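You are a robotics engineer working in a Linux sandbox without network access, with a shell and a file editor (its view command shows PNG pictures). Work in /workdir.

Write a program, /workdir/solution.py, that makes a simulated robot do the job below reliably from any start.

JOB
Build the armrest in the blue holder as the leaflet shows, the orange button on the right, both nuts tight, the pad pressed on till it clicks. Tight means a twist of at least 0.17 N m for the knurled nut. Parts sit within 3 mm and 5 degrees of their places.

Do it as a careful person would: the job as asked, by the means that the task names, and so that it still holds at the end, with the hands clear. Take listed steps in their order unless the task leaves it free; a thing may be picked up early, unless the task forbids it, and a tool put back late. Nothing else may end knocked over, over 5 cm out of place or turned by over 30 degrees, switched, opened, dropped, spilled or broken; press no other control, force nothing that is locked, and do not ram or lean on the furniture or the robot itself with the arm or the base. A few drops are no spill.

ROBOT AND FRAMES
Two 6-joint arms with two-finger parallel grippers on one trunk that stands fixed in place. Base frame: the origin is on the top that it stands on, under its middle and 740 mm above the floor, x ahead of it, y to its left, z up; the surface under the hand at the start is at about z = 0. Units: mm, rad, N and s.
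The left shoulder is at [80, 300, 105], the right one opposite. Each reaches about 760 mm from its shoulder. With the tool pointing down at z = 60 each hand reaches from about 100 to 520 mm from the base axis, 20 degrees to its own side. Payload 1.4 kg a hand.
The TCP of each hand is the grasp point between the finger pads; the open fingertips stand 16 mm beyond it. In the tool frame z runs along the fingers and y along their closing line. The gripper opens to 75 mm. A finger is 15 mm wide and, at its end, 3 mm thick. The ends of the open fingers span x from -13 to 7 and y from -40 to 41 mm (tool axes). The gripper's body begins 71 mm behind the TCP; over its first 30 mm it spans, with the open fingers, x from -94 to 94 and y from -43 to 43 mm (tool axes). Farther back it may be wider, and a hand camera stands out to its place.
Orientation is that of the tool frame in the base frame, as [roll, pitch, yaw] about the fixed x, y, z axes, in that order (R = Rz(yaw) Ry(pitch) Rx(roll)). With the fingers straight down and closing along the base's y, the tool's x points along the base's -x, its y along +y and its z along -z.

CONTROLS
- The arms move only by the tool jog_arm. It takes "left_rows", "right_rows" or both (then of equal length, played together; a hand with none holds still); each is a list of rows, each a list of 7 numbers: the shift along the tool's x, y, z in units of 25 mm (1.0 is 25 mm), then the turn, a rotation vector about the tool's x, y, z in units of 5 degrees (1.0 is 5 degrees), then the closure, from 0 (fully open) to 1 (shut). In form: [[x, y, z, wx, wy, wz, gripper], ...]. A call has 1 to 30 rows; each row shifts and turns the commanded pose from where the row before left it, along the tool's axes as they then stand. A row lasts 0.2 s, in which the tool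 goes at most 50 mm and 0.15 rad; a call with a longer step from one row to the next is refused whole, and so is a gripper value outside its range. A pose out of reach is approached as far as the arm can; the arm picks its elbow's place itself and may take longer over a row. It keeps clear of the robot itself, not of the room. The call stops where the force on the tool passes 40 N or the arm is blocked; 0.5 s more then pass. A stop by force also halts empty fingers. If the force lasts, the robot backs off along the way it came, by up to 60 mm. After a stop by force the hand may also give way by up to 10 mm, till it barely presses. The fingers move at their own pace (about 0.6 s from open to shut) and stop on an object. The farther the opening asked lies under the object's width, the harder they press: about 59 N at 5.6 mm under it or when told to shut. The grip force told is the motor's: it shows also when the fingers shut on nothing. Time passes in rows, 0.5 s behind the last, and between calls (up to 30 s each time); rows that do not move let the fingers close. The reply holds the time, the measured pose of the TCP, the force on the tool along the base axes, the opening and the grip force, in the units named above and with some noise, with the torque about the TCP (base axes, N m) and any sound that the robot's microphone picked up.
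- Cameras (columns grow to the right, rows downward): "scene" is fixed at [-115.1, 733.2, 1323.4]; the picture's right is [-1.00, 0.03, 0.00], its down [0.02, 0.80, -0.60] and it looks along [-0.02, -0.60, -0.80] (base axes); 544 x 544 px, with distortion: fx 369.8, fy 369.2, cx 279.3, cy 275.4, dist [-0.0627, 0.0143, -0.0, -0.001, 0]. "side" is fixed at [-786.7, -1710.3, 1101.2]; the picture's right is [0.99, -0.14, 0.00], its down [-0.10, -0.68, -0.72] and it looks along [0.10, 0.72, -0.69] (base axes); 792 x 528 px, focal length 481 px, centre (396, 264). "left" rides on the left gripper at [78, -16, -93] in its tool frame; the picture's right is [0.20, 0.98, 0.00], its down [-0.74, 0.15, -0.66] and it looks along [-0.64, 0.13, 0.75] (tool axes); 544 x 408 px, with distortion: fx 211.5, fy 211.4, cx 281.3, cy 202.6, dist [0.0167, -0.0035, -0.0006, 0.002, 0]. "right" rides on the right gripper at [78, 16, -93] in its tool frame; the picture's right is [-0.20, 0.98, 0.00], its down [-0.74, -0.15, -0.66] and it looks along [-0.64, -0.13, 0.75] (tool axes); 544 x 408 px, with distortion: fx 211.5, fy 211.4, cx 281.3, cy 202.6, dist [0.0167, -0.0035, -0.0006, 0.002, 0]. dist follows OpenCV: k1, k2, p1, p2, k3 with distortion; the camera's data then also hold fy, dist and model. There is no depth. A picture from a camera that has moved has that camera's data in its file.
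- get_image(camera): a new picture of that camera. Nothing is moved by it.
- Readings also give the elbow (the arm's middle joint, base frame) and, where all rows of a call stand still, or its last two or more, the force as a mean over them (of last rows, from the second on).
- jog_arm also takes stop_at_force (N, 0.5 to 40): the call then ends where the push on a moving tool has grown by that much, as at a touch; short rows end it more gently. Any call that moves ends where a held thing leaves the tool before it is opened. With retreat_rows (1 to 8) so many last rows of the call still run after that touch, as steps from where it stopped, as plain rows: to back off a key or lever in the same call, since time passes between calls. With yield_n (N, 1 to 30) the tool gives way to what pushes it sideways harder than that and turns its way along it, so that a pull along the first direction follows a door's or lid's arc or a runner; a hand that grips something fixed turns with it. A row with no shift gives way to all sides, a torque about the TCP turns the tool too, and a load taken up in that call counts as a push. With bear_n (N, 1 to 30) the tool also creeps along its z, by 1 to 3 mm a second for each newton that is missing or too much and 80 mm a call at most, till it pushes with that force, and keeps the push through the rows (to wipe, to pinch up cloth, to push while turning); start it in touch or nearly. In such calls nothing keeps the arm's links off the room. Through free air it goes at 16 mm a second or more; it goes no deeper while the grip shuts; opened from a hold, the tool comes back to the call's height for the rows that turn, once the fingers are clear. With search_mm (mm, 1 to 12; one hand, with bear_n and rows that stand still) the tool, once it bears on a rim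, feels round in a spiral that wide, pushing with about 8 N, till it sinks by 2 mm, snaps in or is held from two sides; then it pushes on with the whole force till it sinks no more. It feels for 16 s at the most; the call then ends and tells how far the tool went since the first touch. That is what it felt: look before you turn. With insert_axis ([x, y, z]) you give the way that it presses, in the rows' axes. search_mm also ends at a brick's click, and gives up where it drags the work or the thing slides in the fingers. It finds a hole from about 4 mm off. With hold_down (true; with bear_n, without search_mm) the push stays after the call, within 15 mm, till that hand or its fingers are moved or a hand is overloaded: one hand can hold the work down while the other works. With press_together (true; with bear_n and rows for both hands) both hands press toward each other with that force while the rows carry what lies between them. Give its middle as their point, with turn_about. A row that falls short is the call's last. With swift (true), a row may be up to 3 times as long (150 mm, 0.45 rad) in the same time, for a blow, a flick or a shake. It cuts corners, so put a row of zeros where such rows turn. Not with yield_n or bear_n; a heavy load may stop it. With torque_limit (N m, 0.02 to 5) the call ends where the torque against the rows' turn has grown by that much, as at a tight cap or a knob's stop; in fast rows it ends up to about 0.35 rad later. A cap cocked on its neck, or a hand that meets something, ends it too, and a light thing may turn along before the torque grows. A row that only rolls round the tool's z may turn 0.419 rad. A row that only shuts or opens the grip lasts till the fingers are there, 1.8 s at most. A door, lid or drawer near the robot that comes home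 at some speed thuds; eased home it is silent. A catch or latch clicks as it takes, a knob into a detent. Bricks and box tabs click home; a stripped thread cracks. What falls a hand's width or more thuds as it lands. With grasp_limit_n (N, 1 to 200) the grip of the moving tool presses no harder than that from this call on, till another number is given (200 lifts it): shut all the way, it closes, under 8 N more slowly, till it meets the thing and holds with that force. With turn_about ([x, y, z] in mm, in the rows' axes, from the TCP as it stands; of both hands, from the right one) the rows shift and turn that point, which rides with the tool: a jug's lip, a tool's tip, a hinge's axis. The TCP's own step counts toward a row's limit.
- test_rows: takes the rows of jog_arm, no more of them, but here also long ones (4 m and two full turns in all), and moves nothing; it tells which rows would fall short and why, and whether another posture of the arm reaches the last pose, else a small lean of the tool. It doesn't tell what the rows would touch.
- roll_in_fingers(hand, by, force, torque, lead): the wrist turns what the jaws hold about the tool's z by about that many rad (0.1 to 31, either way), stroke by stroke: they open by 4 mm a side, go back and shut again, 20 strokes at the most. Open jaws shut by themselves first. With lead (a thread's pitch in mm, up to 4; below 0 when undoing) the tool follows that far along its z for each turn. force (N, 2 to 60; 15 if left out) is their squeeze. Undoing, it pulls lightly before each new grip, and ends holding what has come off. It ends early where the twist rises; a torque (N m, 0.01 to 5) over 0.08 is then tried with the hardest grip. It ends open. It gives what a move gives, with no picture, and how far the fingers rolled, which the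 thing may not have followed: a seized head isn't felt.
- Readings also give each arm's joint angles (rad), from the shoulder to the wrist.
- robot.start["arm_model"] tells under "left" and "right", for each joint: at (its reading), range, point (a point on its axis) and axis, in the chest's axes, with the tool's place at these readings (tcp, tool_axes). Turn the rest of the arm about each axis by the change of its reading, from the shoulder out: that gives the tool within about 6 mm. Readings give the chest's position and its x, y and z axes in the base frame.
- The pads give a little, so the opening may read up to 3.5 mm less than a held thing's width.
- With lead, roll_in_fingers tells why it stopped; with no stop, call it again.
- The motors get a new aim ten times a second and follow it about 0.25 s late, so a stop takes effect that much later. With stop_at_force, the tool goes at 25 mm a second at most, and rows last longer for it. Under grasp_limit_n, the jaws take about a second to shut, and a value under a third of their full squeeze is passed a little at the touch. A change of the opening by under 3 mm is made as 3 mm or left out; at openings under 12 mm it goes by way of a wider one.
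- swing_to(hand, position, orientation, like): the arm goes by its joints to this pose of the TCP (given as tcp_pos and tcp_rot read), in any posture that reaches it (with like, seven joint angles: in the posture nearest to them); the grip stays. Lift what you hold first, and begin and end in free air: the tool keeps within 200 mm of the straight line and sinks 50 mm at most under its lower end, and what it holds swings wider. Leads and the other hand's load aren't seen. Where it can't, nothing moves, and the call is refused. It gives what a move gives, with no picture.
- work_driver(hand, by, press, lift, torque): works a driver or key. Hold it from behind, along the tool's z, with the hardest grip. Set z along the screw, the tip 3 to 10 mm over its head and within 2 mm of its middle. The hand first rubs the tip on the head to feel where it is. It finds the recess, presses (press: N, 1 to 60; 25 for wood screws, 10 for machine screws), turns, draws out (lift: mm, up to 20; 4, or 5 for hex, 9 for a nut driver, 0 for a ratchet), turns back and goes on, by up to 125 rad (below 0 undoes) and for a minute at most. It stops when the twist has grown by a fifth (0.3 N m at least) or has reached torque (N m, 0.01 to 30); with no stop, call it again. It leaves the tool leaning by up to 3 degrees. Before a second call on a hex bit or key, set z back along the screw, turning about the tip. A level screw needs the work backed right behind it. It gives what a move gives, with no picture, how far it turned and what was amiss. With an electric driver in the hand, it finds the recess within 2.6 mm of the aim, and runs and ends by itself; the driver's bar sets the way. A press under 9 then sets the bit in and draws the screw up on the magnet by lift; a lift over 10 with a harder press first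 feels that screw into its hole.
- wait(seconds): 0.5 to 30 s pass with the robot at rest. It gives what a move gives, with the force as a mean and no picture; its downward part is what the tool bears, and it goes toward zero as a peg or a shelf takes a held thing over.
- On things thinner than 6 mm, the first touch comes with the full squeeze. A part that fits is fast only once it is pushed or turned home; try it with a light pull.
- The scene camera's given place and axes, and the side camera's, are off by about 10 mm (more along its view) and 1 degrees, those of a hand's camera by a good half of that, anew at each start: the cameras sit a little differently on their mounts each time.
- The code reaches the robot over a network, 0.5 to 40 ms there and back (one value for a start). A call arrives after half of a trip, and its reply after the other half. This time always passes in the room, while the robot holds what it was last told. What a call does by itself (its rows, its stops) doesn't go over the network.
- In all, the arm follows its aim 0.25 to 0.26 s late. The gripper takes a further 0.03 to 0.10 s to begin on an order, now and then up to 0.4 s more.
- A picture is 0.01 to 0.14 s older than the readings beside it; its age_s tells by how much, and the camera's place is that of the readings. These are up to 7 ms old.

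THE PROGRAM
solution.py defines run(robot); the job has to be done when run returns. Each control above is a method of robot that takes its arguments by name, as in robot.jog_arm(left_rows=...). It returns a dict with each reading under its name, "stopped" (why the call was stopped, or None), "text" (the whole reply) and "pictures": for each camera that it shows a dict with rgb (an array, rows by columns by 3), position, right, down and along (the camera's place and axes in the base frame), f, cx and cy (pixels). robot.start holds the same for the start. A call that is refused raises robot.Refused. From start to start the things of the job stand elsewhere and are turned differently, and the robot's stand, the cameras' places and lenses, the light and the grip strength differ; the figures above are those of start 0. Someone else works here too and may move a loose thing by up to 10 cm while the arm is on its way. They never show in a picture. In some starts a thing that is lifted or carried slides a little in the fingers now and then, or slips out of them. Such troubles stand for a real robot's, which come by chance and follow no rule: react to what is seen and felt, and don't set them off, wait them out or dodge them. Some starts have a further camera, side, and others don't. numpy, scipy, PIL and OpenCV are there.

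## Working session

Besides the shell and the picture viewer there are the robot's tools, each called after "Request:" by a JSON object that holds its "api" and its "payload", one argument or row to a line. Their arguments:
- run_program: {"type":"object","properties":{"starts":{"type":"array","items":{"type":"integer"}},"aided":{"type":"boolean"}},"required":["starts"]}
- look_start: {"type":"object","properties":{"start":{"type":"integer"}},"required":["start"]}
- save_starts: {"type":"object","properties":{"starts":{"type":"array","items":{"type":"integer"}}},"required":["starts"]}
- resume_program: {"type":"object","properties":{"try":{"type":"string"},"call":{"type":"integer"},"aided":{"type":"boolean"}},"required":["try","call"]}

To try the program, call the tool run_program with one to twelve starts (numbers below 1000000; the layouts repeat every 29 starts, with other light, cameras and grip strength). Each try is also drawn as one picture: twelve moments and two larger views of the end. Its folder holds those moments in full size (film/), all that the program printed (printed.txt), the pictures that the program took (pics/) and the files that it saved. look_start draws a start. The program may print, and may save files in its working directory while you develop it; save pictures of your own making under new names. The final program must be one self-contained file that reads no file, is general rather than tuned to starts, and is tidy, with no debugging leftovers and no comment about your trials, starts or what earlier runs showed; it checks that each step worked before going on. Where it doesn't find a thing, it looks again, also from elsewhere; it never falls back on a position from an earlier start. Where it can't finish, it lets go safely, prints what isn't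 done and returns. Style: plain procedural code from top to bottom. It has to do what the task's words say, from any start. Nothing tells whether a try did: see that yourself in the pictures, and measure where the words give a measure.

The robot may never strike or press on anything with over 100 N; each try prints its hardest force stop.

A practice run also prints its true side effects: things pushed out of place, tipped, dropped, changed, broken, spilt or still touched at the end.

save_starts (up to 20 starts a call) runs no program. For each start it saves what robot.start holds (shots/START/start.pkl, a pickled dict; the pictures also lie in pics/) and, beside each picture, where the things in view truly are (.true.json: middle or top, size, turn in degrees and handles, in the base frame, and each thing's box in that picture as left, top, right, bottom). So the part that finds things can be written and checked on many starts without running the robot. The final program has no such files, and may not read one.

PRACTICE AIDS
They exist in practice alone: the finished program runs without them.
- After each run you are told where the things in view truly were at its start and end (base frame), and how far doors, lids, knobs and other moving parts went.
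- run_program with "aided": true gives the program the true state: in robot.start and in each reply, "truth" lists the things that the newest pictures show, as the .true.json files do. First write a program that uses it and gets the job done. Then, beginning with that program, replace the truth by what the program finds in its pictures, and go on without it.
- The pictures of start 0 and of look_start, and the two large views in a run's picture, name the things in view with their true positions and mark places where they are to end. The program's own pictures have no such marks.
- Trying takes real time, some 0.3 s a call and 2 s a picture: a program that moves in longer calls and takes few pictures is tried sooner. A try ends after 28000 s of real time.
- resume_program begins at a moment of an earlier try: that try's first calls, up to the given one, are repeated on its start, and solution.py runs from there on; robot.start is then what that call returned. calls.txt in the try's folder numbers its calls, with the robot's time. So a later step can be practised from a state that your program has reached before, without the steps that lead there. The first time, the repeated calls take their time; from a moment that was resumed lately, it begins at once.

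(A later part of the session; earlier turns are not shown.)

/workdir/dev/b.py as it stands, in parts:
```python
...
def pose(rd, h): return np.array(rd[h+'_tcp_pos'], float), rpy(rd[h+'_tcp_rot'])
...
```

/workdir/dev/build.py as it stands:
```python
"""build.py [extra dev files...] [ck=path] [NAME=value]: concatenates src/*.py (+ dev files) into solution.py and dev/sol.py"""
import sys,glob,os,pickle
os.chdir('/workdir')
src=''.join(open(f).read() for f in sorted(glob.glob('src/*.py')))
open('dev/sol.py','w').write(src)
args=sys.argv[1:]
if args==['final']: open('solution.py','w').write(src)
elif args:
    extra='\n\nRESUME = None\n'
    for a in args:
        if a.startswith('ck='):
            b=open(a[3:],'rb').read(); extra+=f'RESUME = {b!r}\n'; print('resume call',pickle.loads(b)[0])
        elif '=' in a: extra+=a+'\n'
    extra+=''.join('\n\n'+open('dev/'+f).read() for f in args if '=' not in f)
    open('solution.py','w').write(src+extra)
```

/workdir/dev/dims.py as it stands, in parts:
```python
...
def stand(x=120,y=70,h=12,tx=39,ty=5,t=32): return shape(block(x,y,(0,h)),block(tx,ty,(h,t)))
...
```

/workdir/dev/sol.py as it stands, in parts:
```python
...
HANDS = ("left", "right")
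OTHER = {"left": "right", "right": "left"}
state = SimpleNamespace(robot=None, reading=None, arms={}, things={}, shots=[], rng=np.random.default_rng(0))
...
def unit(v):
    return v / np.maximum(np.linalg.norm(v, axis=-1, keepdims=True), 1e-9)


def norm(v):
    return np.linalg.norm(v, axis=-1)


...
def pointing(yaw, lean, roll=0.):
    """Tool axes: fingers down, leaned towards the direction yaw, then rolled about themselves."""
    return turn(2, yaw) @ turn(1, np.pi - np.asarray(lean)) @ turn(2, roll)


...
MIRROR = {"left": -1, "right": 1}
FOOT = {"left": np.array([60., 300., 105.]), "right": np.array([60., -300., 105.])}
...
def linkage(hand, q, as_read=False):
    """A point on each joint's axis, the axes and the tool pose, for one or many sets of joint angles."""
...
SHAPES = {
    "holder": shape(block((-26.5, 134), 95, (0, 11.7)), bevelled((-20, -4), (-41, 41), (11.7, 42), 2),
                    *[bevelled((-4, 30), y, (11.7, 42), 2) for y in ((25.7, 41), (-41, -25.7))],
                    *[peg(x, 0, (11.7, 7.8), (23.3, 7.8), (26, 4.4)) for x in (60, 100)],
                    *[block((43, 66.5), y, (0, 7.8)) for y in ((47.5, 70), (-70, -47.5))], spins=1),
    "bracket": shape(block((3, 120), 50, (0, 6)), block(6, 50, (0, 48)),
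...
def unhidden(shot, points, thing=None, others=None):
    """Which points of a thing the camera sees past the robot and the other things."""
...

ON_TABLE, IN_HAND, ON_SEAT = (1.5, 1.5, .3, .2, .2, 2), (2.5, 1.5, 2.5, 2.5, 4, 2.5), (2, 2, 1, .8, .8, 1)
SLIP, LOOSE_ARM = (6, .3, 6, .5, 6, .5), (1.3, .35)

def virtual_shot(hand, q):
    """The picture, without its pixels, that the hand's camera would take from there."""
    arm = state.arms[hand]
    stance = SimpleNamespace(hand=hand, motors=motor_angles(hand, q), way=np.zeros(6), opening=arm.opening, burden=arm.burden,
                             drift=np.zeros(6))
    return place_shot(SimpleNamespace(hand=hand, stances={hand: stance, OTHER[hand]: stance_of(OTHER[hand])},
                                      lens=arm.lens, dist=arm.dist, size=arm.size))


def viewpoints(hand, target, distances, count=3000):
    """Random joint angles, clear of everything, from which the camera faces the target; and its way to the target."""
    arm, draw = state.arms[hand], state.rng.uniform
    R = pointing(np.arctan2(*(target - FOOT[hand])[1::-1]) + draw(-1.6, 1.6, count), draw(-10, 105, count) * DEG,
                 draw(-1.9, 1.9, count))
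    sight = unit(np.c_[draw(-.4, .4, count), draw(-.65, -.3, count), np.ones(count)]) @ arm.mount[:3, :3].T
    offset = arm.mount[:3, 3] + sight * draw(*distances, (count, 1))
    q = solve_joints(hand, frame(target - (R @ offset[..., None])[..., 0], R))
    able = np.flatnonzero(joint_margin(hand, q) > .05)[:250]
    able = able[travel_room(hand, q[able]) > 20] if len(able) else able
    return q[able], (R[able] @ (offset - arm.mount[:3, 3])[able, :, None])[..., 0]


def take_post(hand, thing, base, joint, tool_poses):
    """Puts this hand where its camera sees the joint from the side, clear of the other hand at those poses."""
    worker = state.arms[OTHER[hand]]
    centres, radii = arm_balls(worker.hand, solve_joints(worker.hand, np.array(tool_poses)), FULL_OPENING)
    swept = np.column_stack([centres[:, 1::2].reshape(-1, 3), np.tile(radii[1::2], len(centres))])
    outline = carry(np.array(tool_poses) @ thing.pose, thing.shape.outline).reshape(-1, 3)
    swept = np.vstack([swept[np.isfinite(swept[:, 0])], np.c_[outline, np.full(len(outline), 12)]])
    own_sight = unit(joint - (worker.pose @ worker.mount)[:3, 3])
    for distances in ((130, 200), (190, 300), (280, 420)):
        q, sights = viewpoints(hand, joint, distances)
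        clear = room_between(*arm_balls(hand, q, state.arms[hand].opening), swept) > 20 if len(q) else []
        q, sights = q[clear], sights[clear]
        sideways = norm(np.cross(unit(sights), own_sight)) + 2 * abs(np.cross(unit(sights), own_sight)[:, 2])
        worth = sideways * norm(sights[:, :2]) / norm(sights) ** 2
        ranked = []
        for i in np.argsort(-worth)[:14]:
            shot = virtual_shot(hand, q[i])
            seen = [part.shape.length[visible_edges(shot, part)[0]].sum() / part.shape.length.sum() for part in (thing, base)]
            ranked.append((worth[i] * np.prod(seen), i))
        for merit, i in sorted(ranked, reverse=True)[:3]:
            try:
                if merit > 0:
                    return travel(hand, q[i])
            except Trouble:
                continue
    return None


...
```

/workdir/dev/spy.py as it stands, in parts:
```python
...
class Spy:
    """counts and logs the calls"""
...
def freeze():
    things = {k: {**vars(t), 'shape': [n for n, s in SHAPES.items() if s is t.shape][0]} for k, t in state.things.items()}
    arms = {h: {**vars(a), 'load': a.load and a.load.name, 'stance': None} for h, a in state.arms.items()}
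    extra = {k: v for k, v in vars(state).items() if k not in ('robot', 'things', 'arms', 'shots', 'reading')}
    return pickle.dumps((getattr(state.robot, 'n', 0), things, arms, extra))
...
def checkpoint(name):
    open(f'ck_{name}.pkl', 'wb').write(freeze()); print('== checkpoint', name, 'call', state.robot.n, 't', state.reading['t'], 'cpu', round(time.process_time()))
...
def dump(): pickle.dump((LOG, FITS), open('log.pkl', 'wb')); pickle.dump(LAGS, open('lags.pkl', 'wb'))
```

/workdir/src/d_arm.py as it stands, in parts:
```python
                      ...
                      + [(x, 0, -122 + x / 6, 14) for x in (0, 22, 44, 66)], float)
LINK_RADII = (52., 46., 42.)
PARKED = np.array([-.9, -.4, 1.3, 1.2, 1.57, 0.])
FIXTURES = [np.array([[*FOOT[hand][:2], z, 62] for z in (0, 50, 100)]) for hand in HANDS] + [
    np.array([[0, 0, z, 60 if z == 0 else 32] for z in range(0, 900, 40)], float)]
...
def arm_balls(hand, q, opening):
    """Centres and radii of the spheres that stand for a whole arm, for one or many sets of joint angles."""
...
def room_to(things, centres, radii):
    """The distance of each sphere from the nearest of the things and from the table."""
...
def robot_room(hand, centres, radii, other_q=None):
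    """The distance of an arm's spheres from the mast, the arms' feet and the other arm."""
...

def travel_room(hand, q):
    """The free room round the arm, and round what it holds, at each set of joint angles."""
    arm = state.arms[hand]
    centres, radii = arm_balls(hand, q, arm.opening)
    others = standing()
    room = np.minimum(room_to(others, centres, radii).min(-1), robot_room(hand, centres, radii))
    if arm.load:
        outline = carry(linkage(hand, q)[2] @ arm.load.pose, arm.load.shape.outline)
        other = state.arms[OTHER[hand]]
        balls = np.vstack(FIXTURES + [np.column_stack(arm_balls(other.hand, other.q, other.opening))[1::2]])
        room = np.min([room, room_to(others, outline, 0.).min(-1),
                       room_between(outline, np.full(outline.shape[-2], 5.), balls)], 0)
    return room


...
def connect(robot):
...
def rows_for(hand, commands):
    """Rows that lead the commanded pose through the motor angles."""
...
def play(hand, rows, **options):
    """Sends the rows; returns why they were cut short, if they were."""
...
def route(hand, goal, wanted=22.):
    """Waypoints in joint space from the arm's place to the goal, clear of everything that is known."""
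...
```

View /workdir/start0/pics/000_scene.png

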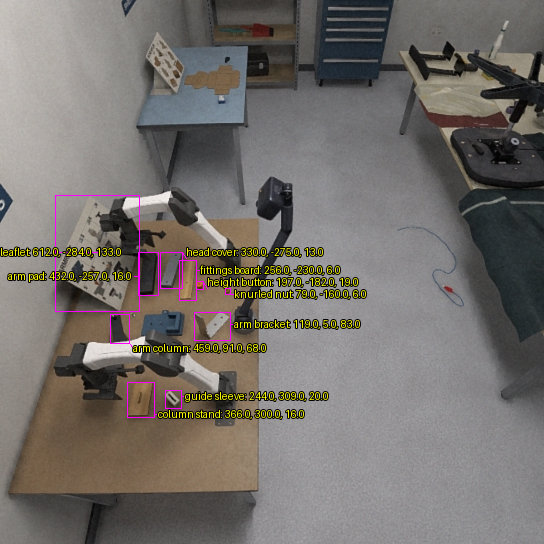

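View /workdir/view/a.png

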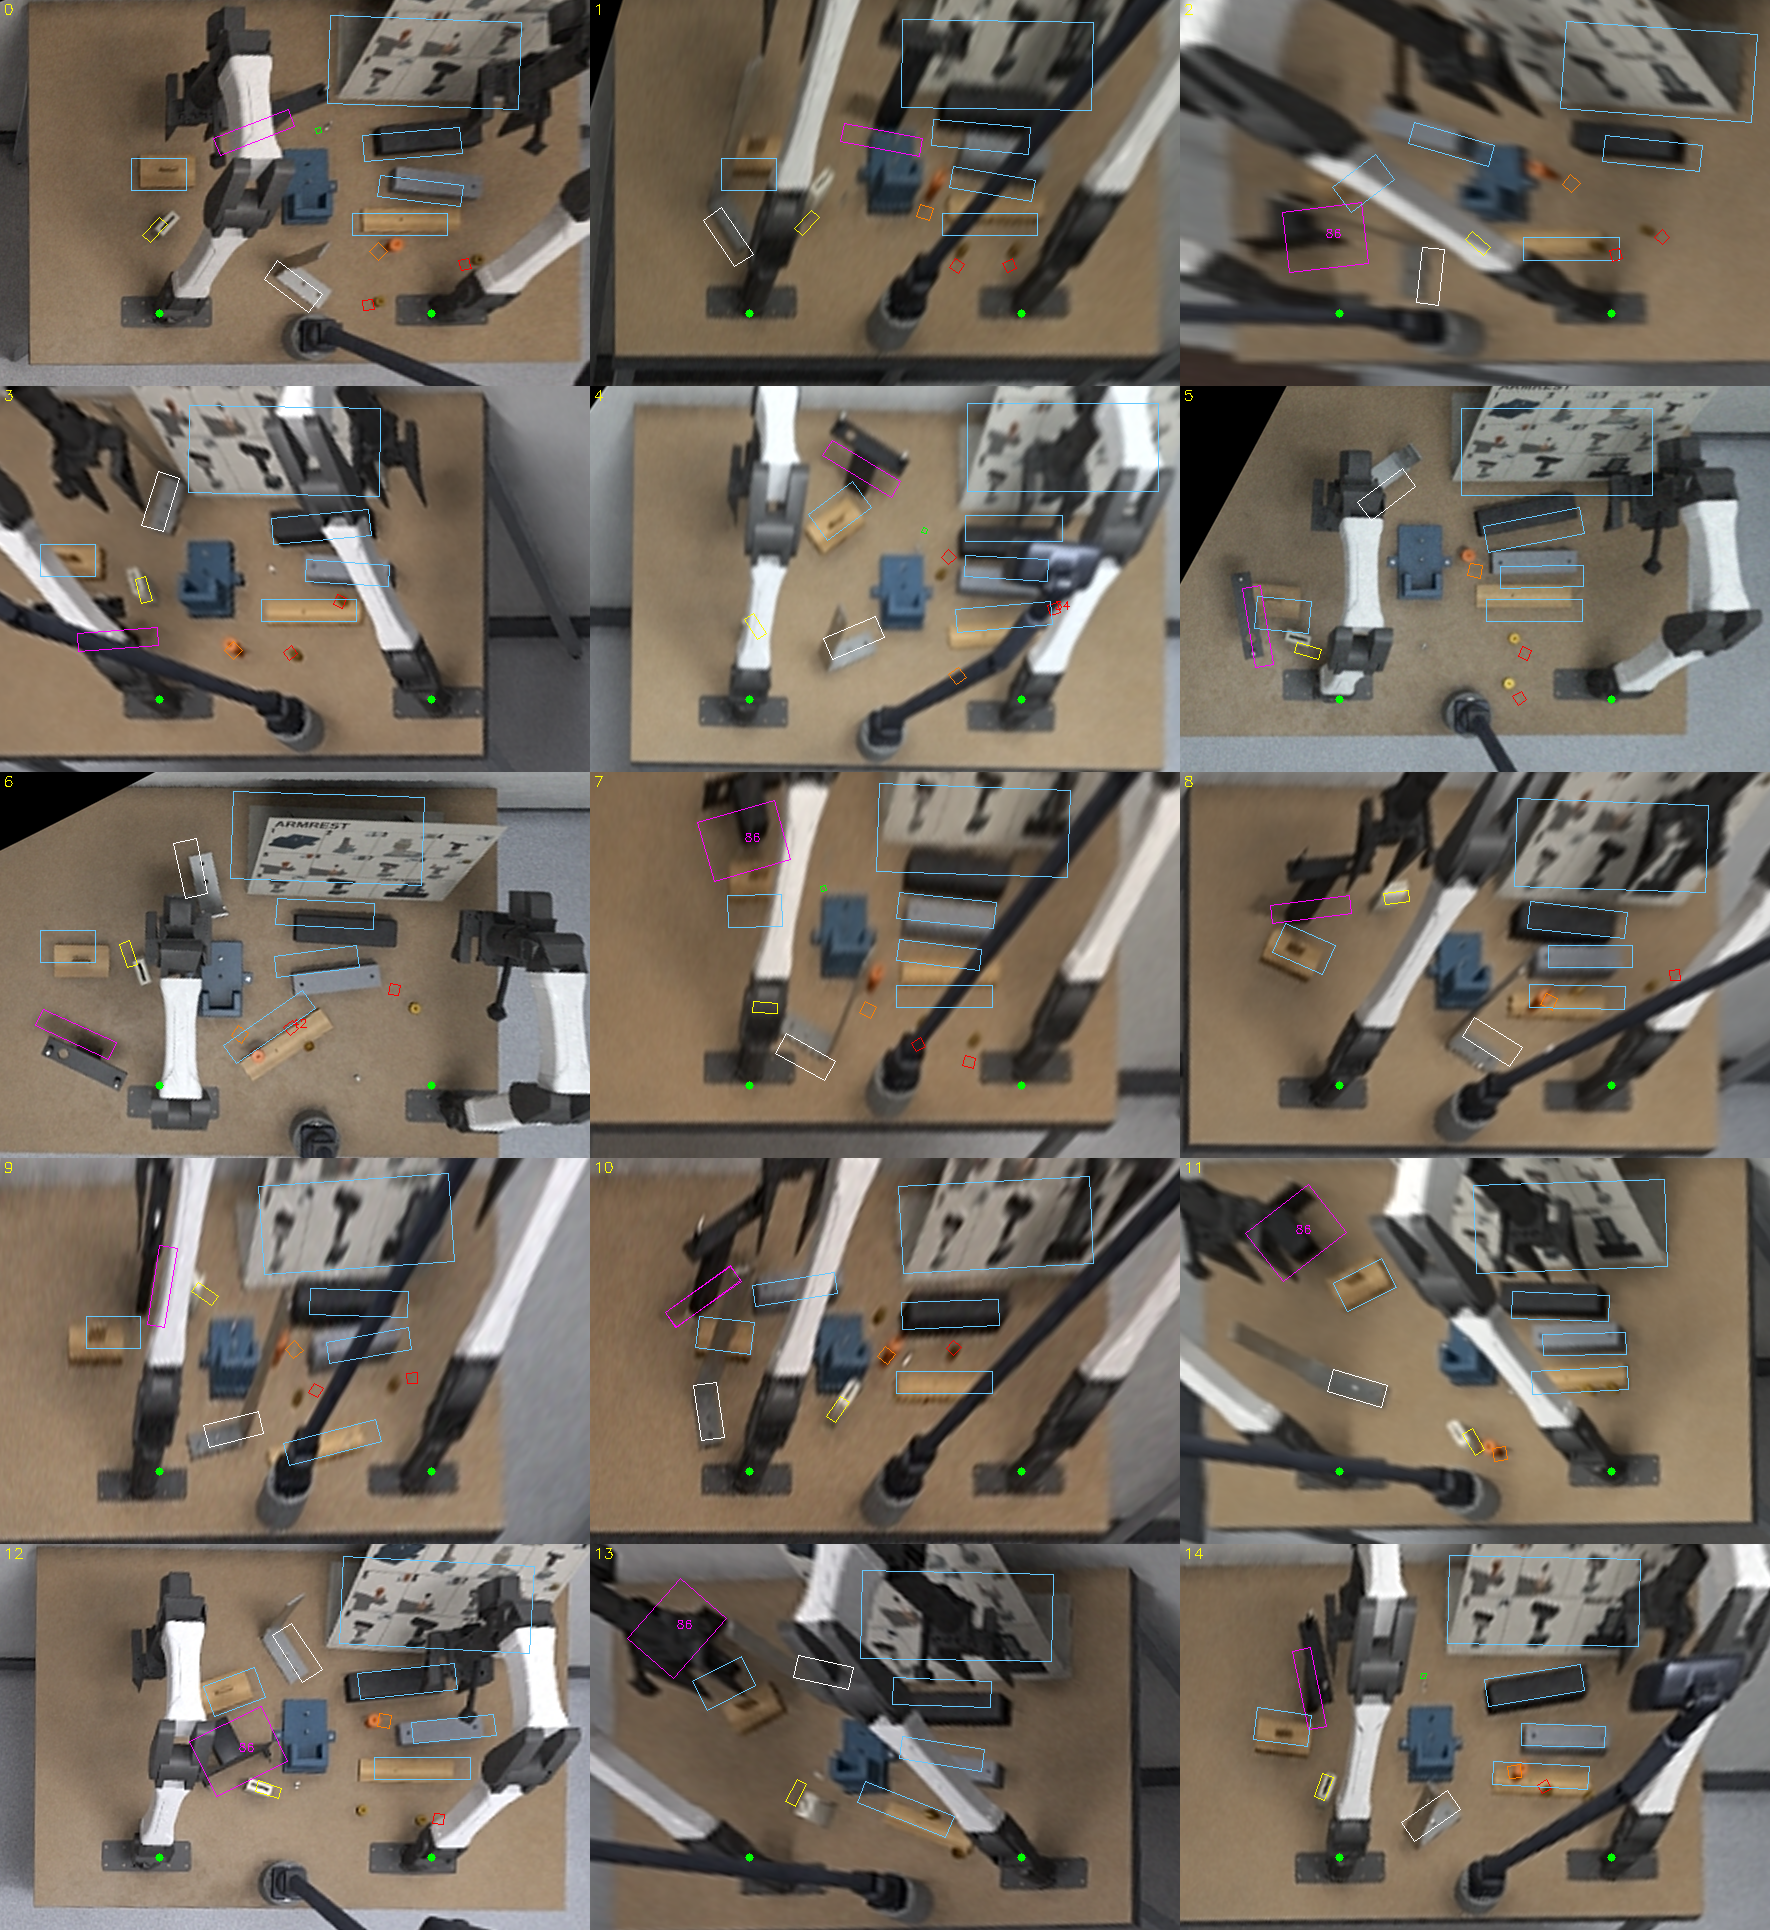

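View /workdir/view/b.png

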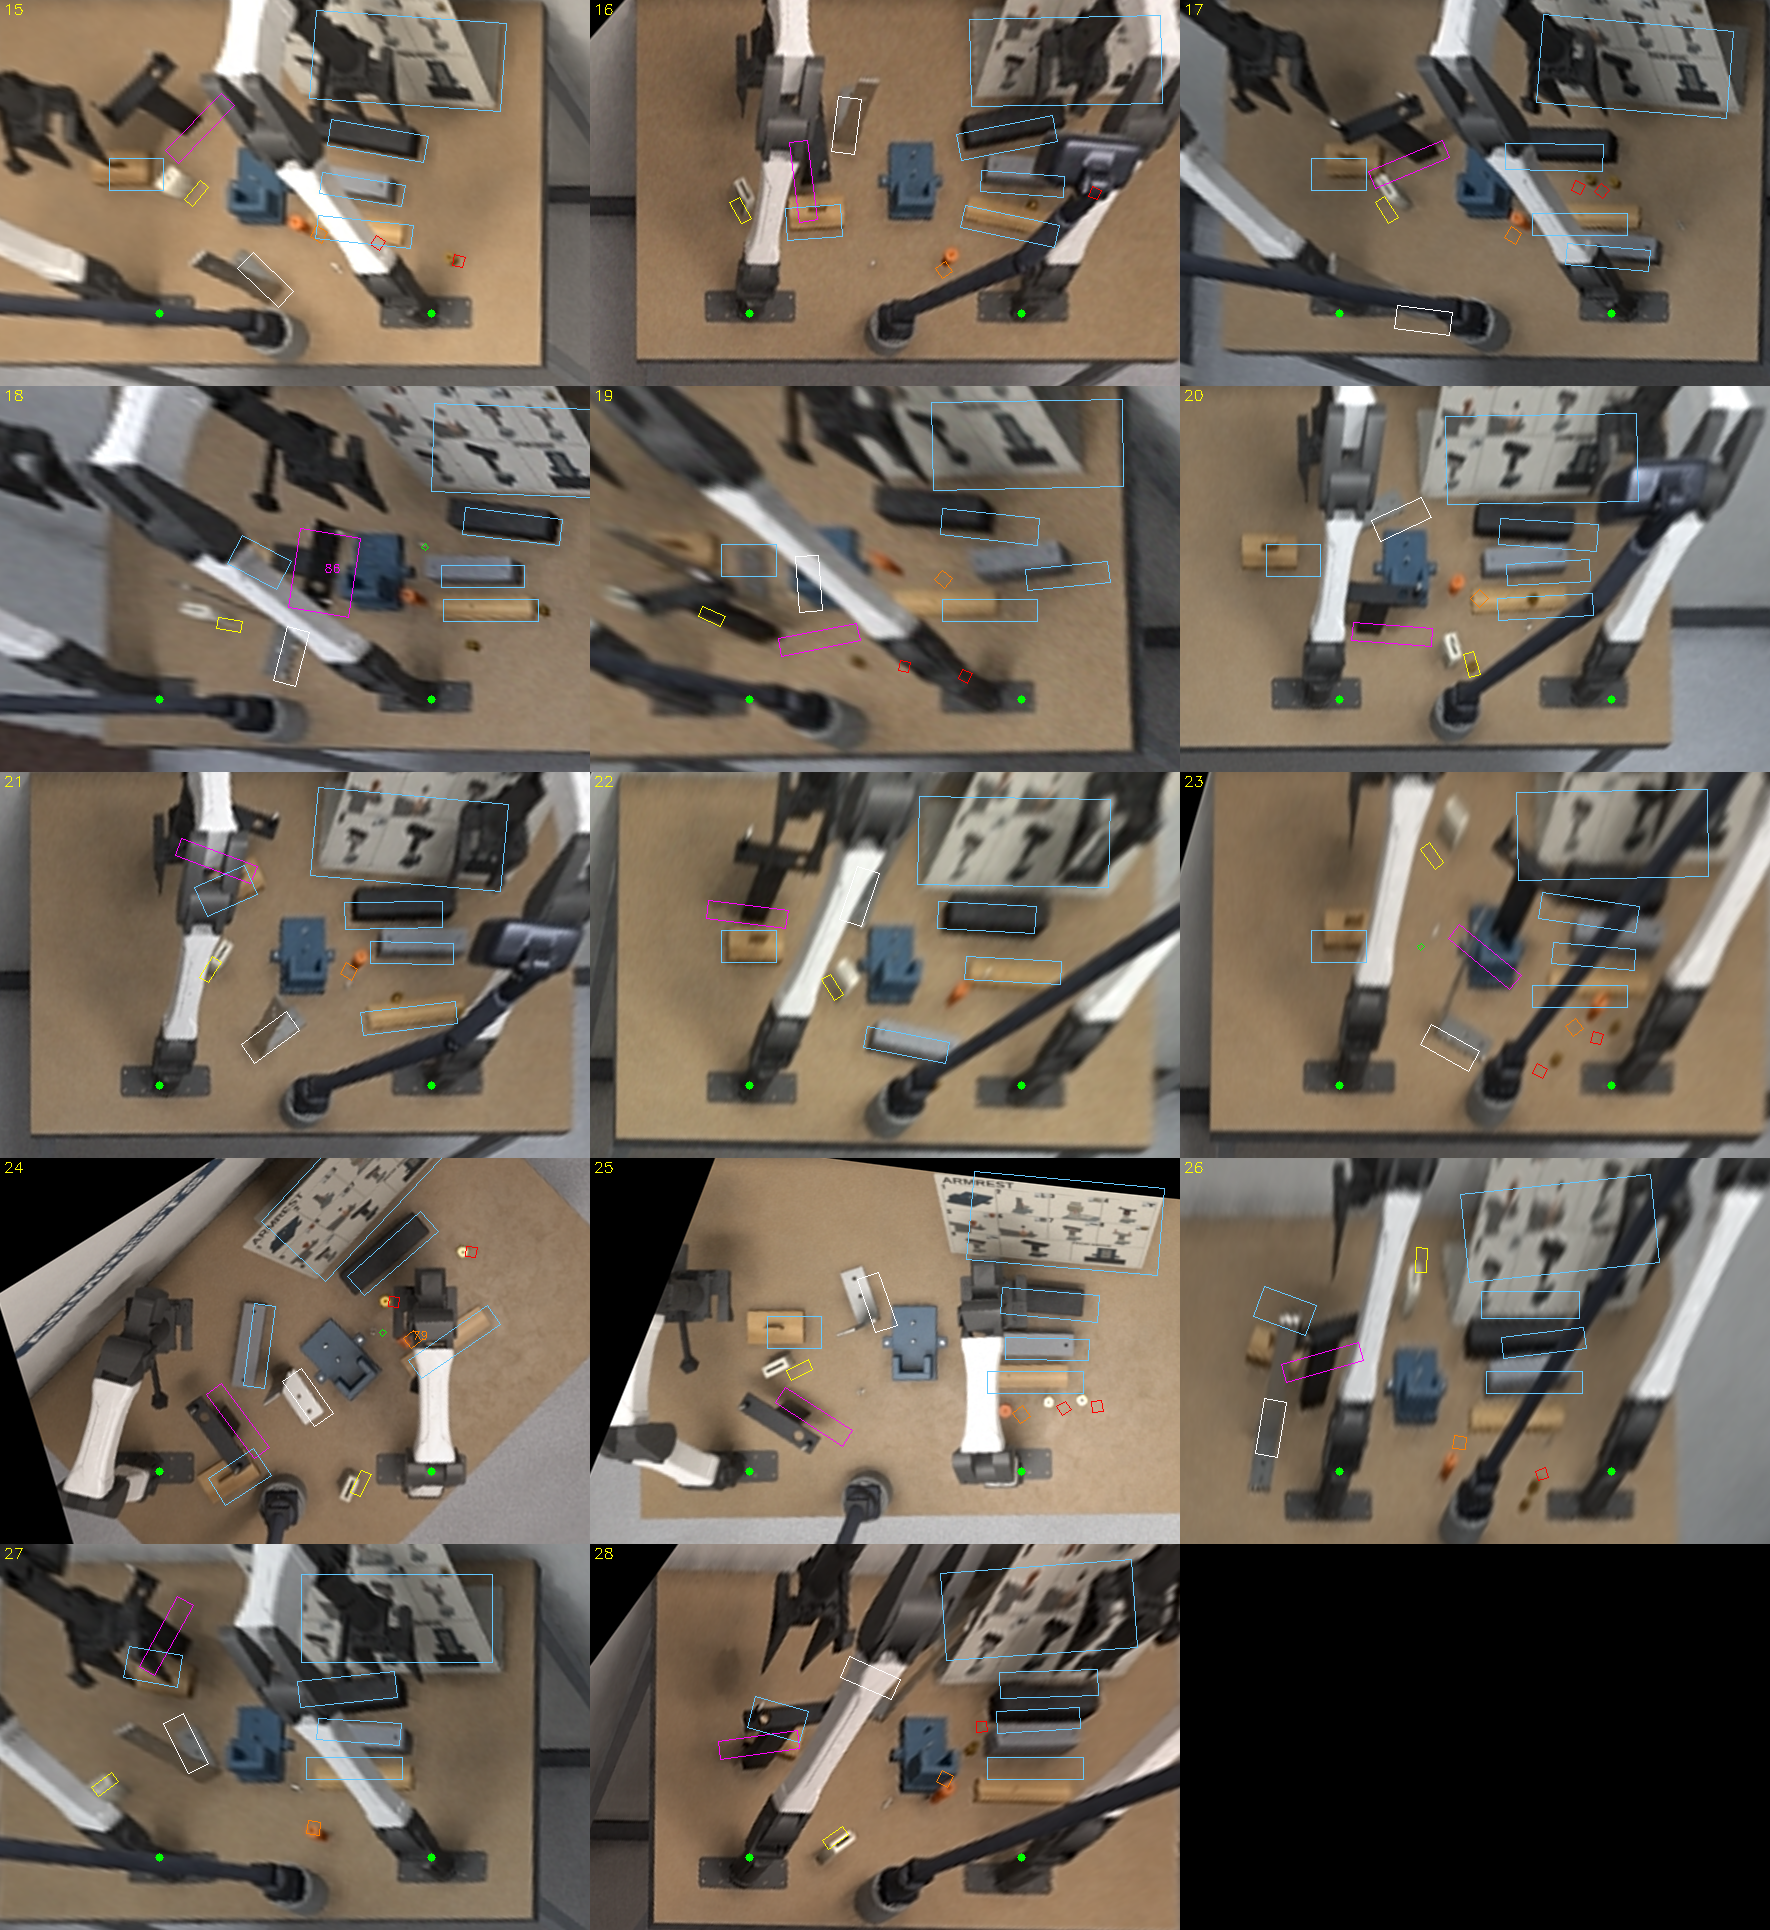

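```bash
cd /workdir; python - <<'E'
import re
s=open('src/d_arm.py').read()
s=s.replace('''    room = np.minimum(room_to(others, centres, radii).min(-1), robot_room(hand, centres, radii))
    if arm.load:''','''    room = np.min([room_to(others, centres, radii).min(-1), robot_room(hand, centres, radii),
                   room_to_unseen(hand, centres, radii)], 0)
    if arm.load:''')
s=s.replace('''def travel_room(hand, q):''','''def room_to_unseen(hand, centres, radii):
    """The distance of an arm's spheres from wherever the things that have not been found might stand."""
    missing = [name for name in KINDS if name not in state.things]
    height = max([SHAPES[KINDS[name]].corners[:, 2].max() for name in missing if name != "leaflet"], default=0)
    room = (centres[..., 2] - radii - height)[..., radii < LINK_RADII[0]].min(-1)
    if "leaflet" in missing:
        room = np.minimum(room, SURE_RADIUS - (norm((centres - FOOT[hand])[..., :2]) + radii).max(-1))
    return room


def travel_room(hand, q):''')
s=s.replace('''LINK_RADII = (52., 46., 42.)
''','''LINK_RADII = (52., 46., 42.)
SURE_RADIUS = 385.
''')
open('src/d_arm.py','w').write(s)
s=open('src/c_parts.py').read()
s+='''KINDS = {name: name.split()[-1] for name in ("holder", "leaflet", "pad", "column", "cover", "button", "sleeve", "board", "stand",
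                                             "bracket", "first nut", "second nut", "spring")}
'''
open('src/c_parts.py','w').write(s)
s=open('src/i_handle.py').read()
a=s.index('ON_TABLE, IN_HAND'); b=s.index('def virtual_shot'); c=s.index('def take_post')
consts=s[a:b]
look='''

# ---------------------------------------------------------------- looking

'''+s[b:c].replace('''def viewpoints(hand, target, distances, count=3000):
    """Random joint angles, clear of everything, from which the camera faces the target; and its way to the target."""
    arm, draw = state.arms[hand], state.rng.uniform
    R = pointing(np.arctan2(*(target - FOOT[hand])[1::-1]) +''','''def viewpoints(hand, targets, distances, count=3000):
    """Random joint angles, clear of everything, from which the camera faces one of the targets; and its way to it."""
    arm, draw, target = state.arms[hand], state.rng.uniform, state.rng.choice(targets, count)
    R = pointing(np.arctan2(*(target - FOOT[hand]).T[1::-1]) +''').replace('[:250]','[:count // 12]')+'''def look_over(hand, points, distances, count):
    """Takes pictures from those viewpoints which together pin the points down best."""
    park(OTHER[hand])
    q = viewpoints(hand, points, distances, 2000 * count)[0][:150 + 30 * count]
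    gains = np.zeros((len(q), len(points), 3, 3), np.float32)
    for i, shot in enumerate(virtual_shot(hand, joints) for joints in q):
        rays = shot.pose[:3, 3] - points
        weights = unhidden(shot, points) * unit(rays)[:, 2].clip(0) * (distances[1] / norm(rays)) ** 2
        gains[i] = (np.eye(3) - unit(rays)[:, None] * unit(rays)[..., None]) * weights[:, None, None]
    known, chosen, shots = np.eye(3), [], []
    for _ in range(min(count, len(q))):
        worth = np.log(np.linalg.det(known + gains)).sum(1)
        worth[chosen] = -1
        chosen.append(worth.argmax())
        known = known + gains[chosen[-1]]
    while chosen:
        nearest = chosen.pop(abs(q[chosen] - state.arms[hand].q).max(1).argmin())
        try:
            travel(hand, q[nearest])
        except Trouble:
            continue
        shots.append(take(hand))
    return shots
'''
open('src/h_z_look.py','w').write(look)
s=s[:b]+s[c:]
s=s.replace('viewpoints(hand, joint, distances)','viewpoints(hand, joint[None], distances)')
open('src/i_handle.py','w').write(s)
E
python dev/build.py; cd dev; cat > t.py <<'E'
exec(open('sol.py').read()); exec(open('lib.py').read())
import time
st=pickle.load(open('../shots/0/start.pkl','rb'))
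connect(SimpleNamespace(start=st))
for h in HANDS:
    a=state.arms[h]
    for q in (a.q, a.q-(0,.35,0,0,0,0), PARKED):
        c,r=arm_balls(h,q,75); print(h, linkage(h,q)[2][:3,3], (norm((c-FOOT[h])[:,:2])+r).max(), (c[:,2]-r)[r<50].min(), room_to_unseen(h,c,r))
    a.q=PARKED; a.motors=PARKED
TABLE=np.array([(x,y,10.) for x in np.arange(0,700,50) for y in np.arange(-600,601,50)])
def travel(h,q): print(h,q,virtual_shot(h,q).pose[:3,3],virtual_shot(h,q).pose[:3,2], len(route(h,q))); state.arms[h].q=q
def take(h): return virtual_shot(h,state.arms[h].q)
def park(h): state.arms[h].q=PARKED
cover=np.zeros(len(TABLE)); best=np.full(len(TABLE),999.)
for h in HANDS:
    t=time.time()
    pts=TABLE[TABLE[:,1]*MIRROR[h]<200]
    print(len(viewpoints(h,pts,(250,520),24000)[0]))
    for s in look_over(h,pts,(250,520),12):
        v=unhidden(s,TABLE); cover+=v; best=np.where(v,np.minimum(best,norm(TABLE-s.pose[:3,3])),best)
    print(time.time()-t)
print(cover.reshape(14,-1).astype(int)[::-1,::-1]); print((best/10).reshape(14,-1).astype(int)[::-1,::-1])
E
python t.py
```

```text
left [397.62 294.29 110.19] 438.47731828182805 93.7394252106789 -71.2605747893211
left [376.59 294.43 218.79] 388.2225600833432 201.79348854331732 -3.2225600833431827
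left [219.9  501.29 388.13] 276.89199971440536 335.3757785507553 108.10800028559464
right [ 398.44 -293.99  118.25] 440.1088319873233 101.84377717076083 -63.15622282923917
right [ 374.59 -294.2   226.65] 387.3591531162468 209.75665668216504 -2.359153116246773
right [ 219.9  -501.29  388.13] 276.89199971440536 335.3757785507553 108.10800028559464
125
left [-1.28 -0.19  1.73  1.44  0.9   0.31] [177.13 391.27 315.19] [ 0.41  0.6  -0.69] 1
left [-0.15 -0.14  1.59  1.39  1.76  1.74] [374.49 245.44 305.08] [-0.16  0.73 -0.67] 1
left [ 0.38 -0.28  1.79  1.14  1.72  1.67] [287.71  92.66 302.1 ] [ 0.4   0.63 -0.67] 1
left [ 0.81 -0.4   1.75  1.37  1.92  1.46] [147.41  78.09 291.4 ] [ 0.73  0.5  -0.47] 1
left [ 0.87 -0.78  1.99  1.33  1.64  1.48] [ 57.66 121.82 308.54] [ 0.76  0.2  -0.62] 1
left [ 0.39 -0.33  1.9   1.43  0.86  0.46] [104.93 173.1  316.16] [ 0.51 -0.41 -0.76] 2
left [ 0.86 -0.22  1.71  1.25  1.59  0.31] [124.66 148.04 262.93] [ 0.79 -0.4  -0.46] 2
left [ 0.01 -0.07  1.41  1.38  1.67 -1.26] [296.37 415.11 335.68] [ 0.61 -0.5  -0.61] 1
left [ 0.09 -0.42  1.75  1.41  1.7  -1.29] [211.47 408.68 321.69] [ 0.56 -0.53 -0.64] 1
left [ 0.39 -0.04  1.46  1.4   1.34 -1.46] [349.16 289.32 292.47] [ 0.06 -0.87 -0.5 ] 1
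left [ 1.09 -0.19  1.63  1.32  1.65 -1.61] [288.02 139.36 323.7 ] [-0.34 -0.62 -0.71] 1
left [-0.89 -0.59  1.9   1.31  1.42 -1.71] [ 86.9  508.29 305.02] [ 0.82 -0.2  -0.54] 1
0.647214412689209
122
right [-1.05 -0.59  1.85  1.45  1.69 -0.68] [  23.84 -382.27  287.25] [ 0.61 -0.64 -0.47] 1
right [-0.15 -0.22  1.7   1.3   1.87 -0.82] [ 200.66 -416.71  298.14] [ 0.81  0.02 -0.59] 1
right [ 0.08 -0.44  1.82  1.4   1.45 -1.27] [ 214.59 -388.84  282.26] [ 0.48  0.7  -0.52] 1
right [ 0.77 -0.25  1.59  1.41  1.81 -1.3 ] [ 278.57 -263.95  349.27] [ 0.17  0.71 -0.69] 1
right [ 0.97 -0.42  1.76  1.45  1.67 -1.44] [ 249.93 -241.23  323.97] [-0.18  0.7  -0.69] 1
right [ 0.32 -0.16  1.6   1.32  1.8  -0.05] [ 209.57 -258.81  277.11] [ 0.91  0.01 -0.41] 1
right [ 0.99 -0.04  1.53  1.39  1.33  0.8 ] [ 82.77 -62.93 312.05] [ 0.61  0.28 -0.74] 1
right [ 0.72 -0.09  1.6   1.37  1.34  1.02] [143.61 -62.76 315.95] [ 0.62 -0.03 -0.78] 1
right [ 1.01 -0.25  1.7   1.39  1.61  0.85] [  68.19 -104.66  286.23] [ 0.79  0.13 -0.6 ] 2
right [ 0.09 -0.27  1.67  1.38  1.63  1.22] [ 258.51 -167.16  306.13] [ 0.4  -0.66 -0.64] 1
right [-0.33 -0.16  1.46  1.36  1.49  1.63] [ 366.06 -271.71  380.17] [ 0.03 -0.61 -0.79] 1
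right [-1.18 -0.22  1.65  1.32  1.26  0.94] [ 244.94 -423.44  331.08] [-0.09 -0.68 -0.73] 1
0.5107910633087158
[[ 7 11 11 11 11 11 13 13 11 12 11 10 10  9 10 13  7  7  9 10  7  5  5  6  6]
 [ 7 10 11 11 13 11 11 13 13 14 11 10 11 11 10 12  8  8  8  8  7  7  6  6  7]
 [ 7  8 11 11 12 11 11 11 12 14 13 12 12 12 12 12  7  7  8  8  9  7  9  8  7]
 [ 7  7 11 11 12 12 11 12 11 13 13 12 14 14 10 11  9  7  9 10 11 10  9  9  9]
 [ 6  7  8 12 13 13 12 12 12 11 13 12 13 14 12 11  8  7 10 11 11 10  9 10 10]
 [ 5  7  8 11 12 13 13 11 13 13 12 13 14 13 13  9 11 12 11 11 10 10 10  9 10]
 [ 5  6  7 11 12 11 12 12 12 13 14 13 13 11 12 12 11 12 12 12 10 11  9  8  8]
 [ 5  5  5  6  7 10  9 10  9 11 13 11 11  9 11 10 13 12 11 11  9  8  8  8  7]
 [ 4  5  5  4  7  9 10 13 14 14 13 11 11  9 11 10 12 12 11 10 11  8  7  7  7]
 [ 3  5  4  5  7  9  9 12 13 14 13 10 11 10  9  9  9 12  8  9  9  7  7  7  6]
 [ 3  3  4  5  6  8  9 10 11  9  8 10  8  9  9  9  9 10  7  6  7  6  5  5  4]
 [ 1  1  1  4  3  4  0  4  6  8  8  7  6  6  8  7  7  5  0  2  3  5  4  4  3]
 [ 0  1  1  1  1  0  0  0  6  6  6  4  0  5  5  4  3  0  0  0  1  2  2  4  3]
 [ 0  0  1  1  1  0  2  2  3  3  2  0  0  0  4  3  2  1  1  0  0  1  1  2  2]]
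[[53 49 47 45 48 48 49 49 47 43 45 47 50 53 52 49 49 49 50 47 48 49 51 54 56]
 [51 46 45 42 40 44 45 45 44 40 42 44 47 50 49 45 45 45 47 44 45 47 49 51 52]
 [49 45 42 39 37 41 42 42 40 37 39 42 45 48 46 41 41 42 41 42 43 45 46 47 48]
 [47 44 40 38 35 33 40 39 37 34 36 39 43 44 42 38 38 39 39 39 39 41 42 43 44]
 [45 43 39 36 34 32 37 36 35 33 33 38 41 40 39 35 35 35 36 36 36 38 39 40 41]
 [43 40 39 35 33 31 30 35 30 31 31 37 36 38 36 34 32 32 33 33 35 35 36 37 39]
 [40 38 36 34 33 31 30 29 29 30 29 33 34 36 34 32 30 30 30 30 32 32 33 35 37]
 [37 36 34 33 32 32 30 30 30 29 29 32 34 34 32 33 30 31 29 28 30 30 31 33 37]
 [34 33 33 31 31 31 32 30 28 28 28 29 31 32 32 32 29 30 28 29 29 29 33 34 36]
 [49 31 31 31 30 30 33 32 31 29 26 28 30 31 30 30 32 30 28 33 32 32 33 34 36]
 [37 34 30 30 30 32 33 31 30 31 31 32 30 29 28 29 30 31 33 30 30 31 32 34 37]
 [37 35 33 30 31 33 99 32 30 30 30 32 30 30 30 31 33 34 99 38 35 29 31 33 36]
 [99 36 34 48 46 99 99 99 30 29 31 33 99 38 39 38 37 99 99 99 37 37 38 32 35]
 [99 99 54 51 50 99 67 63 43 42 42 99 99 99 42 41 40 57 61 99 99 40 41 42 35]]
```

```bash
cd /workdir; sed -i 's/2000 \* count)\[0\]\[:150 + 30 \* count\]/count * count * 1000 + 2000)[0][:150 + 50 * count]/; s/known, chosen, shots = np.eye(3), \[\], \[\]/known, chosen, shots = np.eye(3) * .3, [], []/' src/h_z_look.py; python dev/build.py; cd dev; sed -i 's/np.arange(0,700,50)/np.arange(25,700,50)/; s/(250,520),24000/(250,520),146000/' t.py; python t.py | tail -60
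```

```text
left [219.9  501.29 388.13] 276.89199971440536 335.3757785507553 108.10800028559464
right [ 398.44 -293.99  118.25] 440.1088319873233 101.84377717076083 -63.15622282923917
right [ 374.59 -294.2   226.65] 387.3591531162468 209.75665668216504 -2.359153116246773
right [ 219.9  -501.29  388.13] 276.89199971440536 335.3757785507553 108.10800028559464
716
left [-0.51 -0.33  1.77  1.38  1.44  1.05] [265.23 275.86 305.44] [ 0.14  0.68 -0.72] 1
left [-0.23 -0.05  1.38  1.43  1.6   1.06] [324.31 247.98 326.92] [ 0.29  0.73 -0.61] 1
left [ 0.53 -0.26  1.7   1.36  1.54  1.03] [165.18 105.28 298.4 ] [ 0.7   0.28 -0.66] 1
left [ 0.53 -0.26  1.7   1.36  1.54  1.03] [165.18 105.28 298.4 ] [ 0.7   0.28 -0.66] 1
left [ 0.53 -0.26  1.7   1.36  1.54  1.03] [165.18 105.28 298.4 ] [ 0.7   0.28 -0.66] 1
left [ 0.53 -0.26  1.7   1.36  1.54  1.03] [165.18 105.28 298.4 ] [ 0.7   0.28 -0.66] 1
left [ 1.18 -0.67  2.01  1.26  1.69  1.74] [ 34.3   78.12 306.53] [ 0.7   0.13 -0.7 ] 1
left [ 1.43 -0.16  1.62  1.35  1.74  0.84] [  3.19  85.83 274.91] [ 0.75 -0.42 -0.51] 1
left [ 0.76 -0.14  1.58  1.41  1.62 -0.98] [258.19 244.43 297.09] [ 0.2  -0.77 -0.61] 1
left [ 0.13 -0.3   1.69  1.44  1.4  -1.76] [302.12 377.97 300.95] [ 0.1 -0.8 -0.6] 1
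left [-0.69 -0.15  1.65  1.27  1.42 -1.87] [220.8  575.21 294.74] [ 0.62 -0.47 -0.63] 1
left [-1.56 -0.2   1.67  1.41  1.52 -1.32] [-46.71 502.92 288.71] [ 0.63  0.46 -0.62] 2
3.412393093109131
660
right [-0.69 -0.15  1.61  1.43  1.38  0.58] [ 240.98 -330.06  305.51] [ 0.31 -0.66 -0.69] 1
right [ 0.69 -0.12  1.53  1.42  1.79  1.32] [194.17 -55.18 297.61] [ 0.67 -0.48 -0.56] 1
right [ 0.69 -0.12  1.53  1.42  1.79  1.32] [194.17 -55.18 297.61] [ 0.67 -0.48 -0.56] 1
right [ 0.69 -0.12  1.53  1.42  1.79  1.32] [194.17 -55.18 297.61] [ 0.67 -0.48 -0.56] 1
right [ 0.69 -0.12  1.53  1.42  1.79  1.32] [194.17 -55.18 297.61] [ 0.67 -0.48 -0.56] 1
right [ 1.13 -0.37  1.83  1.01  1.64  1.91] [ 94.27  14.65 348.96] [ 0.63 -0.11 -0.77] 1
right [ 1.39 -0.15  1.64  1.43  1.71 -1.15] [ 205.46 -136.57  302.9 ] [-0.32  0.62 -0.72] 2
right [ 0.77 -0.12  1.6   1.42  1.59 -1.66] [ 330.52 -210.15  307.11] [-0.26  0.64 -0.73] 1
right [ 0.21 -0.2   1.64  1.42  1.32 -1.33] [ 282.99 -346.13  275.52] [ 0.26  0.84 -0.49] 1
right [-0.11 -0.51  1.83  1.43  1.55 -1.62] [ 206.32 -436.18  313.29] [ 0.45  0.62 -0.64] 1
right [-0.65 -0.06  1.5   1.43  1.57 -1.51] [ 192.83 -549.7   313.49] [ 0.68  0.28 -0.68] 1
right [-1.13 -0.36  1.73  1.43  1.38 -1.91] [  66.44 -557.02  310.13] [ 0.76  0.22 -0.61] 1
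3.6139745712280273
[[ 5  6  6 10 10 10  9 11 16 12 10 12 11 12 14 11 12 16 17 10 10  9  8  8  8]
 [ 5  5  6 10 10 11 10 10 16 16 10 13 11 13 14 10 16 15 15 10 10 10  9  7  8]
 [ 6  6  7 11 11 12 10 11 13 17 11 12 14 14 14 14 14 14 15 10 10 10  9  7  3]
 [ 6  6  6  7 11 12 13 13 14 14 12 14 14 15 14 15 15 14 14 10 11 11  6  3  3]
 [ 5  5  6  6  7 12 15 12 13 14 17 15 14 16 16 15 16 12 11 12 12  6  5  5  5]
 [ 7  6  6  6  8  8 15 12 13 14 13 16 14 16 16 15 11 11 11  8  6  6  5  5  3]
 [ 7  6  6  6  7  8 10 11 12 12 13 13 15 16 16 12 11 10 10  9 10 10 10  5  4]
 [ 5  9  9 10 10  9 11 10 11 11 13 13 13 16 12 12 11 11  8  9 11 11  9  8  8]
 [ 5  9 10 10 10 10 10  9 11 12 13 13 12 10 12 11 11 10  9 10 10  9  9  8  7]
 [ 5  8  9 10  9  9  9  8 11 11 10  7  7  7  9 12 12 11 10 11 10  9  8  8  6]
 [ 3  3  5  9  9 10 10  9 11 12  7  7  7  8  8 12 10 11 10 10 10  8  8  6  6]
 [ 2  2  3  3  2  3  9  8 10  8  8  7  7  6  5  7 11  9  7  7  7  6  6  6  5]
 [ 2  3  3  2  2  1  0  4  5  6  7  7  6  5  7  6  4  1  0  1  2  2  2  1  1]
 [ 2  2  2  2  1  0  0  3  4  5  6  7  0  5  4  5  2  0  0  0  0  0  1  1  1]]
[[53 53 53 51 49 48 47 48 50 51 52 52 56 55 53 51 49 48 47 52 52 53 55 56 57]
 [49 49 50 48 46 44 43 45 46 47 48 49 52 51 49 47 45 44 43 48 48 49 51 52 53]
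 [45 45 46 45 43 41 40 41 42 43 45 46 43 47 46 44 42 40 39 44 45 46 47 48 49]
 [41 41 42 42 40 38 37 38 39 40 41 43 41 38 43 40 38 37 36 41 41 42 44 44 45]
 [38 38 38 40 38 36 34 36 36 37 38 40 39 36 34 38 35 34 42 37 38 39 41 41 41]
 [35 35 35 37 35 34 32 34 33 34 36 38 37 35 33 35 33 31 39 34 35 36 38 38 38]
 [32 32 33 34 33 32 30 32 31 32 34 36 34 33 31 30 31 29 37 32 33 34 35 35 35]
 [30 30 31 32 32 31 30 31 29 30 32 33 34 31 31 30 29 28 35 30 31 32 33 33 33]
 [43 29 29 31 32 30 29 31 29 30 30 31 32 31 30 30 30 28 33 29 30 32 31 31 31]
 [40 28 29 31 32 30 29 32 29 29 29 34 32 30 29 30 30 31 33 29 30 31 30 30 34]
 [36 35 29 31 33 31 30 30 30 29 31 31 32 30 29 29 32 33 33 30 30 31 30 31 32]
 [34 33 32 33 34 33 32 32 30 29 29 29 30 31 30 30 31 35 34 31 32 32 31 30 41]
 [31 30 30 30 32 35 99 34 32 30 30 27 28 30 32 32 32 39 99 36 33 31 30 40 43]
 [30 29 28 29 40 99 99 34 32 30 29 29 99 35 34 34 34 99 99 99 99 99 40 42 45]]
```

```bash
cd /workdir; sed -i 's/worth\[chosen\] = -1/worth[chosen] = -np.inf/' src/h_z_look.py; python dev/build.py; cd dev; python t.py | tail -28 | head -14; cat > x_survey.py <<'E'
TABLE = np.array([(x, y, 10.) for x in np.arange(25, 700, 50) for y in np.arange(-600, 601, 50)])
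def save_shots(shots, name='shots.pkl'):
    pickle.dump((freeze(), [{k: v for k, v in vars(s).items() if k not in ('tones', 'maps')} for s in shots]), open(name, 'wb'))
def run(robot):
    connect(Spy(robot))
    shots = []
    try:
        for h in HANDS: play(h, rows_for(h, [state.arms[h].motors - (0, .4, 0, 0, 0, 0)]))
        for h in HANDS:
            shots += look_over(h, TABLE[TABLE[:, 1] * MIRROR[h] < 200], (250, 520), 13)
        checkpoint('survey')
    except Exception: traceback.print_exc(file=__import__('sys').stdout)
    finally: save_shots(shots)
E
cd ..; python dev/build.py lib.py spy.py x_survey.py
```

```text
[[ 4  6  6  7  8 12 12 15 15 15 13 11 11 13 14 15 14 14 13  9  9  5  6  7  6]
 [ 4  5  6  7  8 11 12 15 15 14 13 13 11 14 15 15 15 12 11 10  7  6  6  6  6]
 [ 5  6  7  7  7 10 11 15 14 14 15 12 13 14 16 14 15 12 12  8  7  6  5  7  7]
 [ 5  5  6  7  8  9 12 14 14 14 14 13 12 13 15 14 14 12 10  9  9  8  7  7  6]
 [ 5  5  7  7  8 11 14 13 16 15 14 14 13 13 16 15 15 14 13 10 10  8  7  7  6]
 [ 7  6  6  6  7  9 13 11 13 14 14 14 12 15 16 13 13 14 13 11  8  8  8  8  4]
 [ 6  6  7  7  9 10 11 11 11 13 13 13 12 13 14 12 14 13 11 10  8  9  9  6  5]
 [ 6  7  8  9  9  8 11 11 12 12 13 13 14 13 12 11 12 14 10 10 11 10  7  6  5]
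 [ 3  5  7  8  8  8  8  8 11 11 12 15 15 13 12 13 12 10  9 10  9  7  6  6  4]
 [ 3  4  6  8  8  9  9  9 13 13 12 12 12 12 13 13 12 12 12 10  7  6  5  4  4]
 [ 1  2  5  6  8 11 11 12 13 12 10  9  9 10 12 11 12 11 11 10  7  5  3  2  1]
 [ 2  2  3  4  5  6 10  7  9 10  9  7  7  8  7  8  8  9  5  6  5  2  2  2  1]
 [ 2  3  3  4  3  1  0  4  5  5  6  6  6  6  6  4  4  4  0  2  4  2  2  2  1]
 [ 2  3  3  3  1  0  0  2  3  3  3  4  0  3  3  3  1  2  0  0  1  1  2  2  2]]
```

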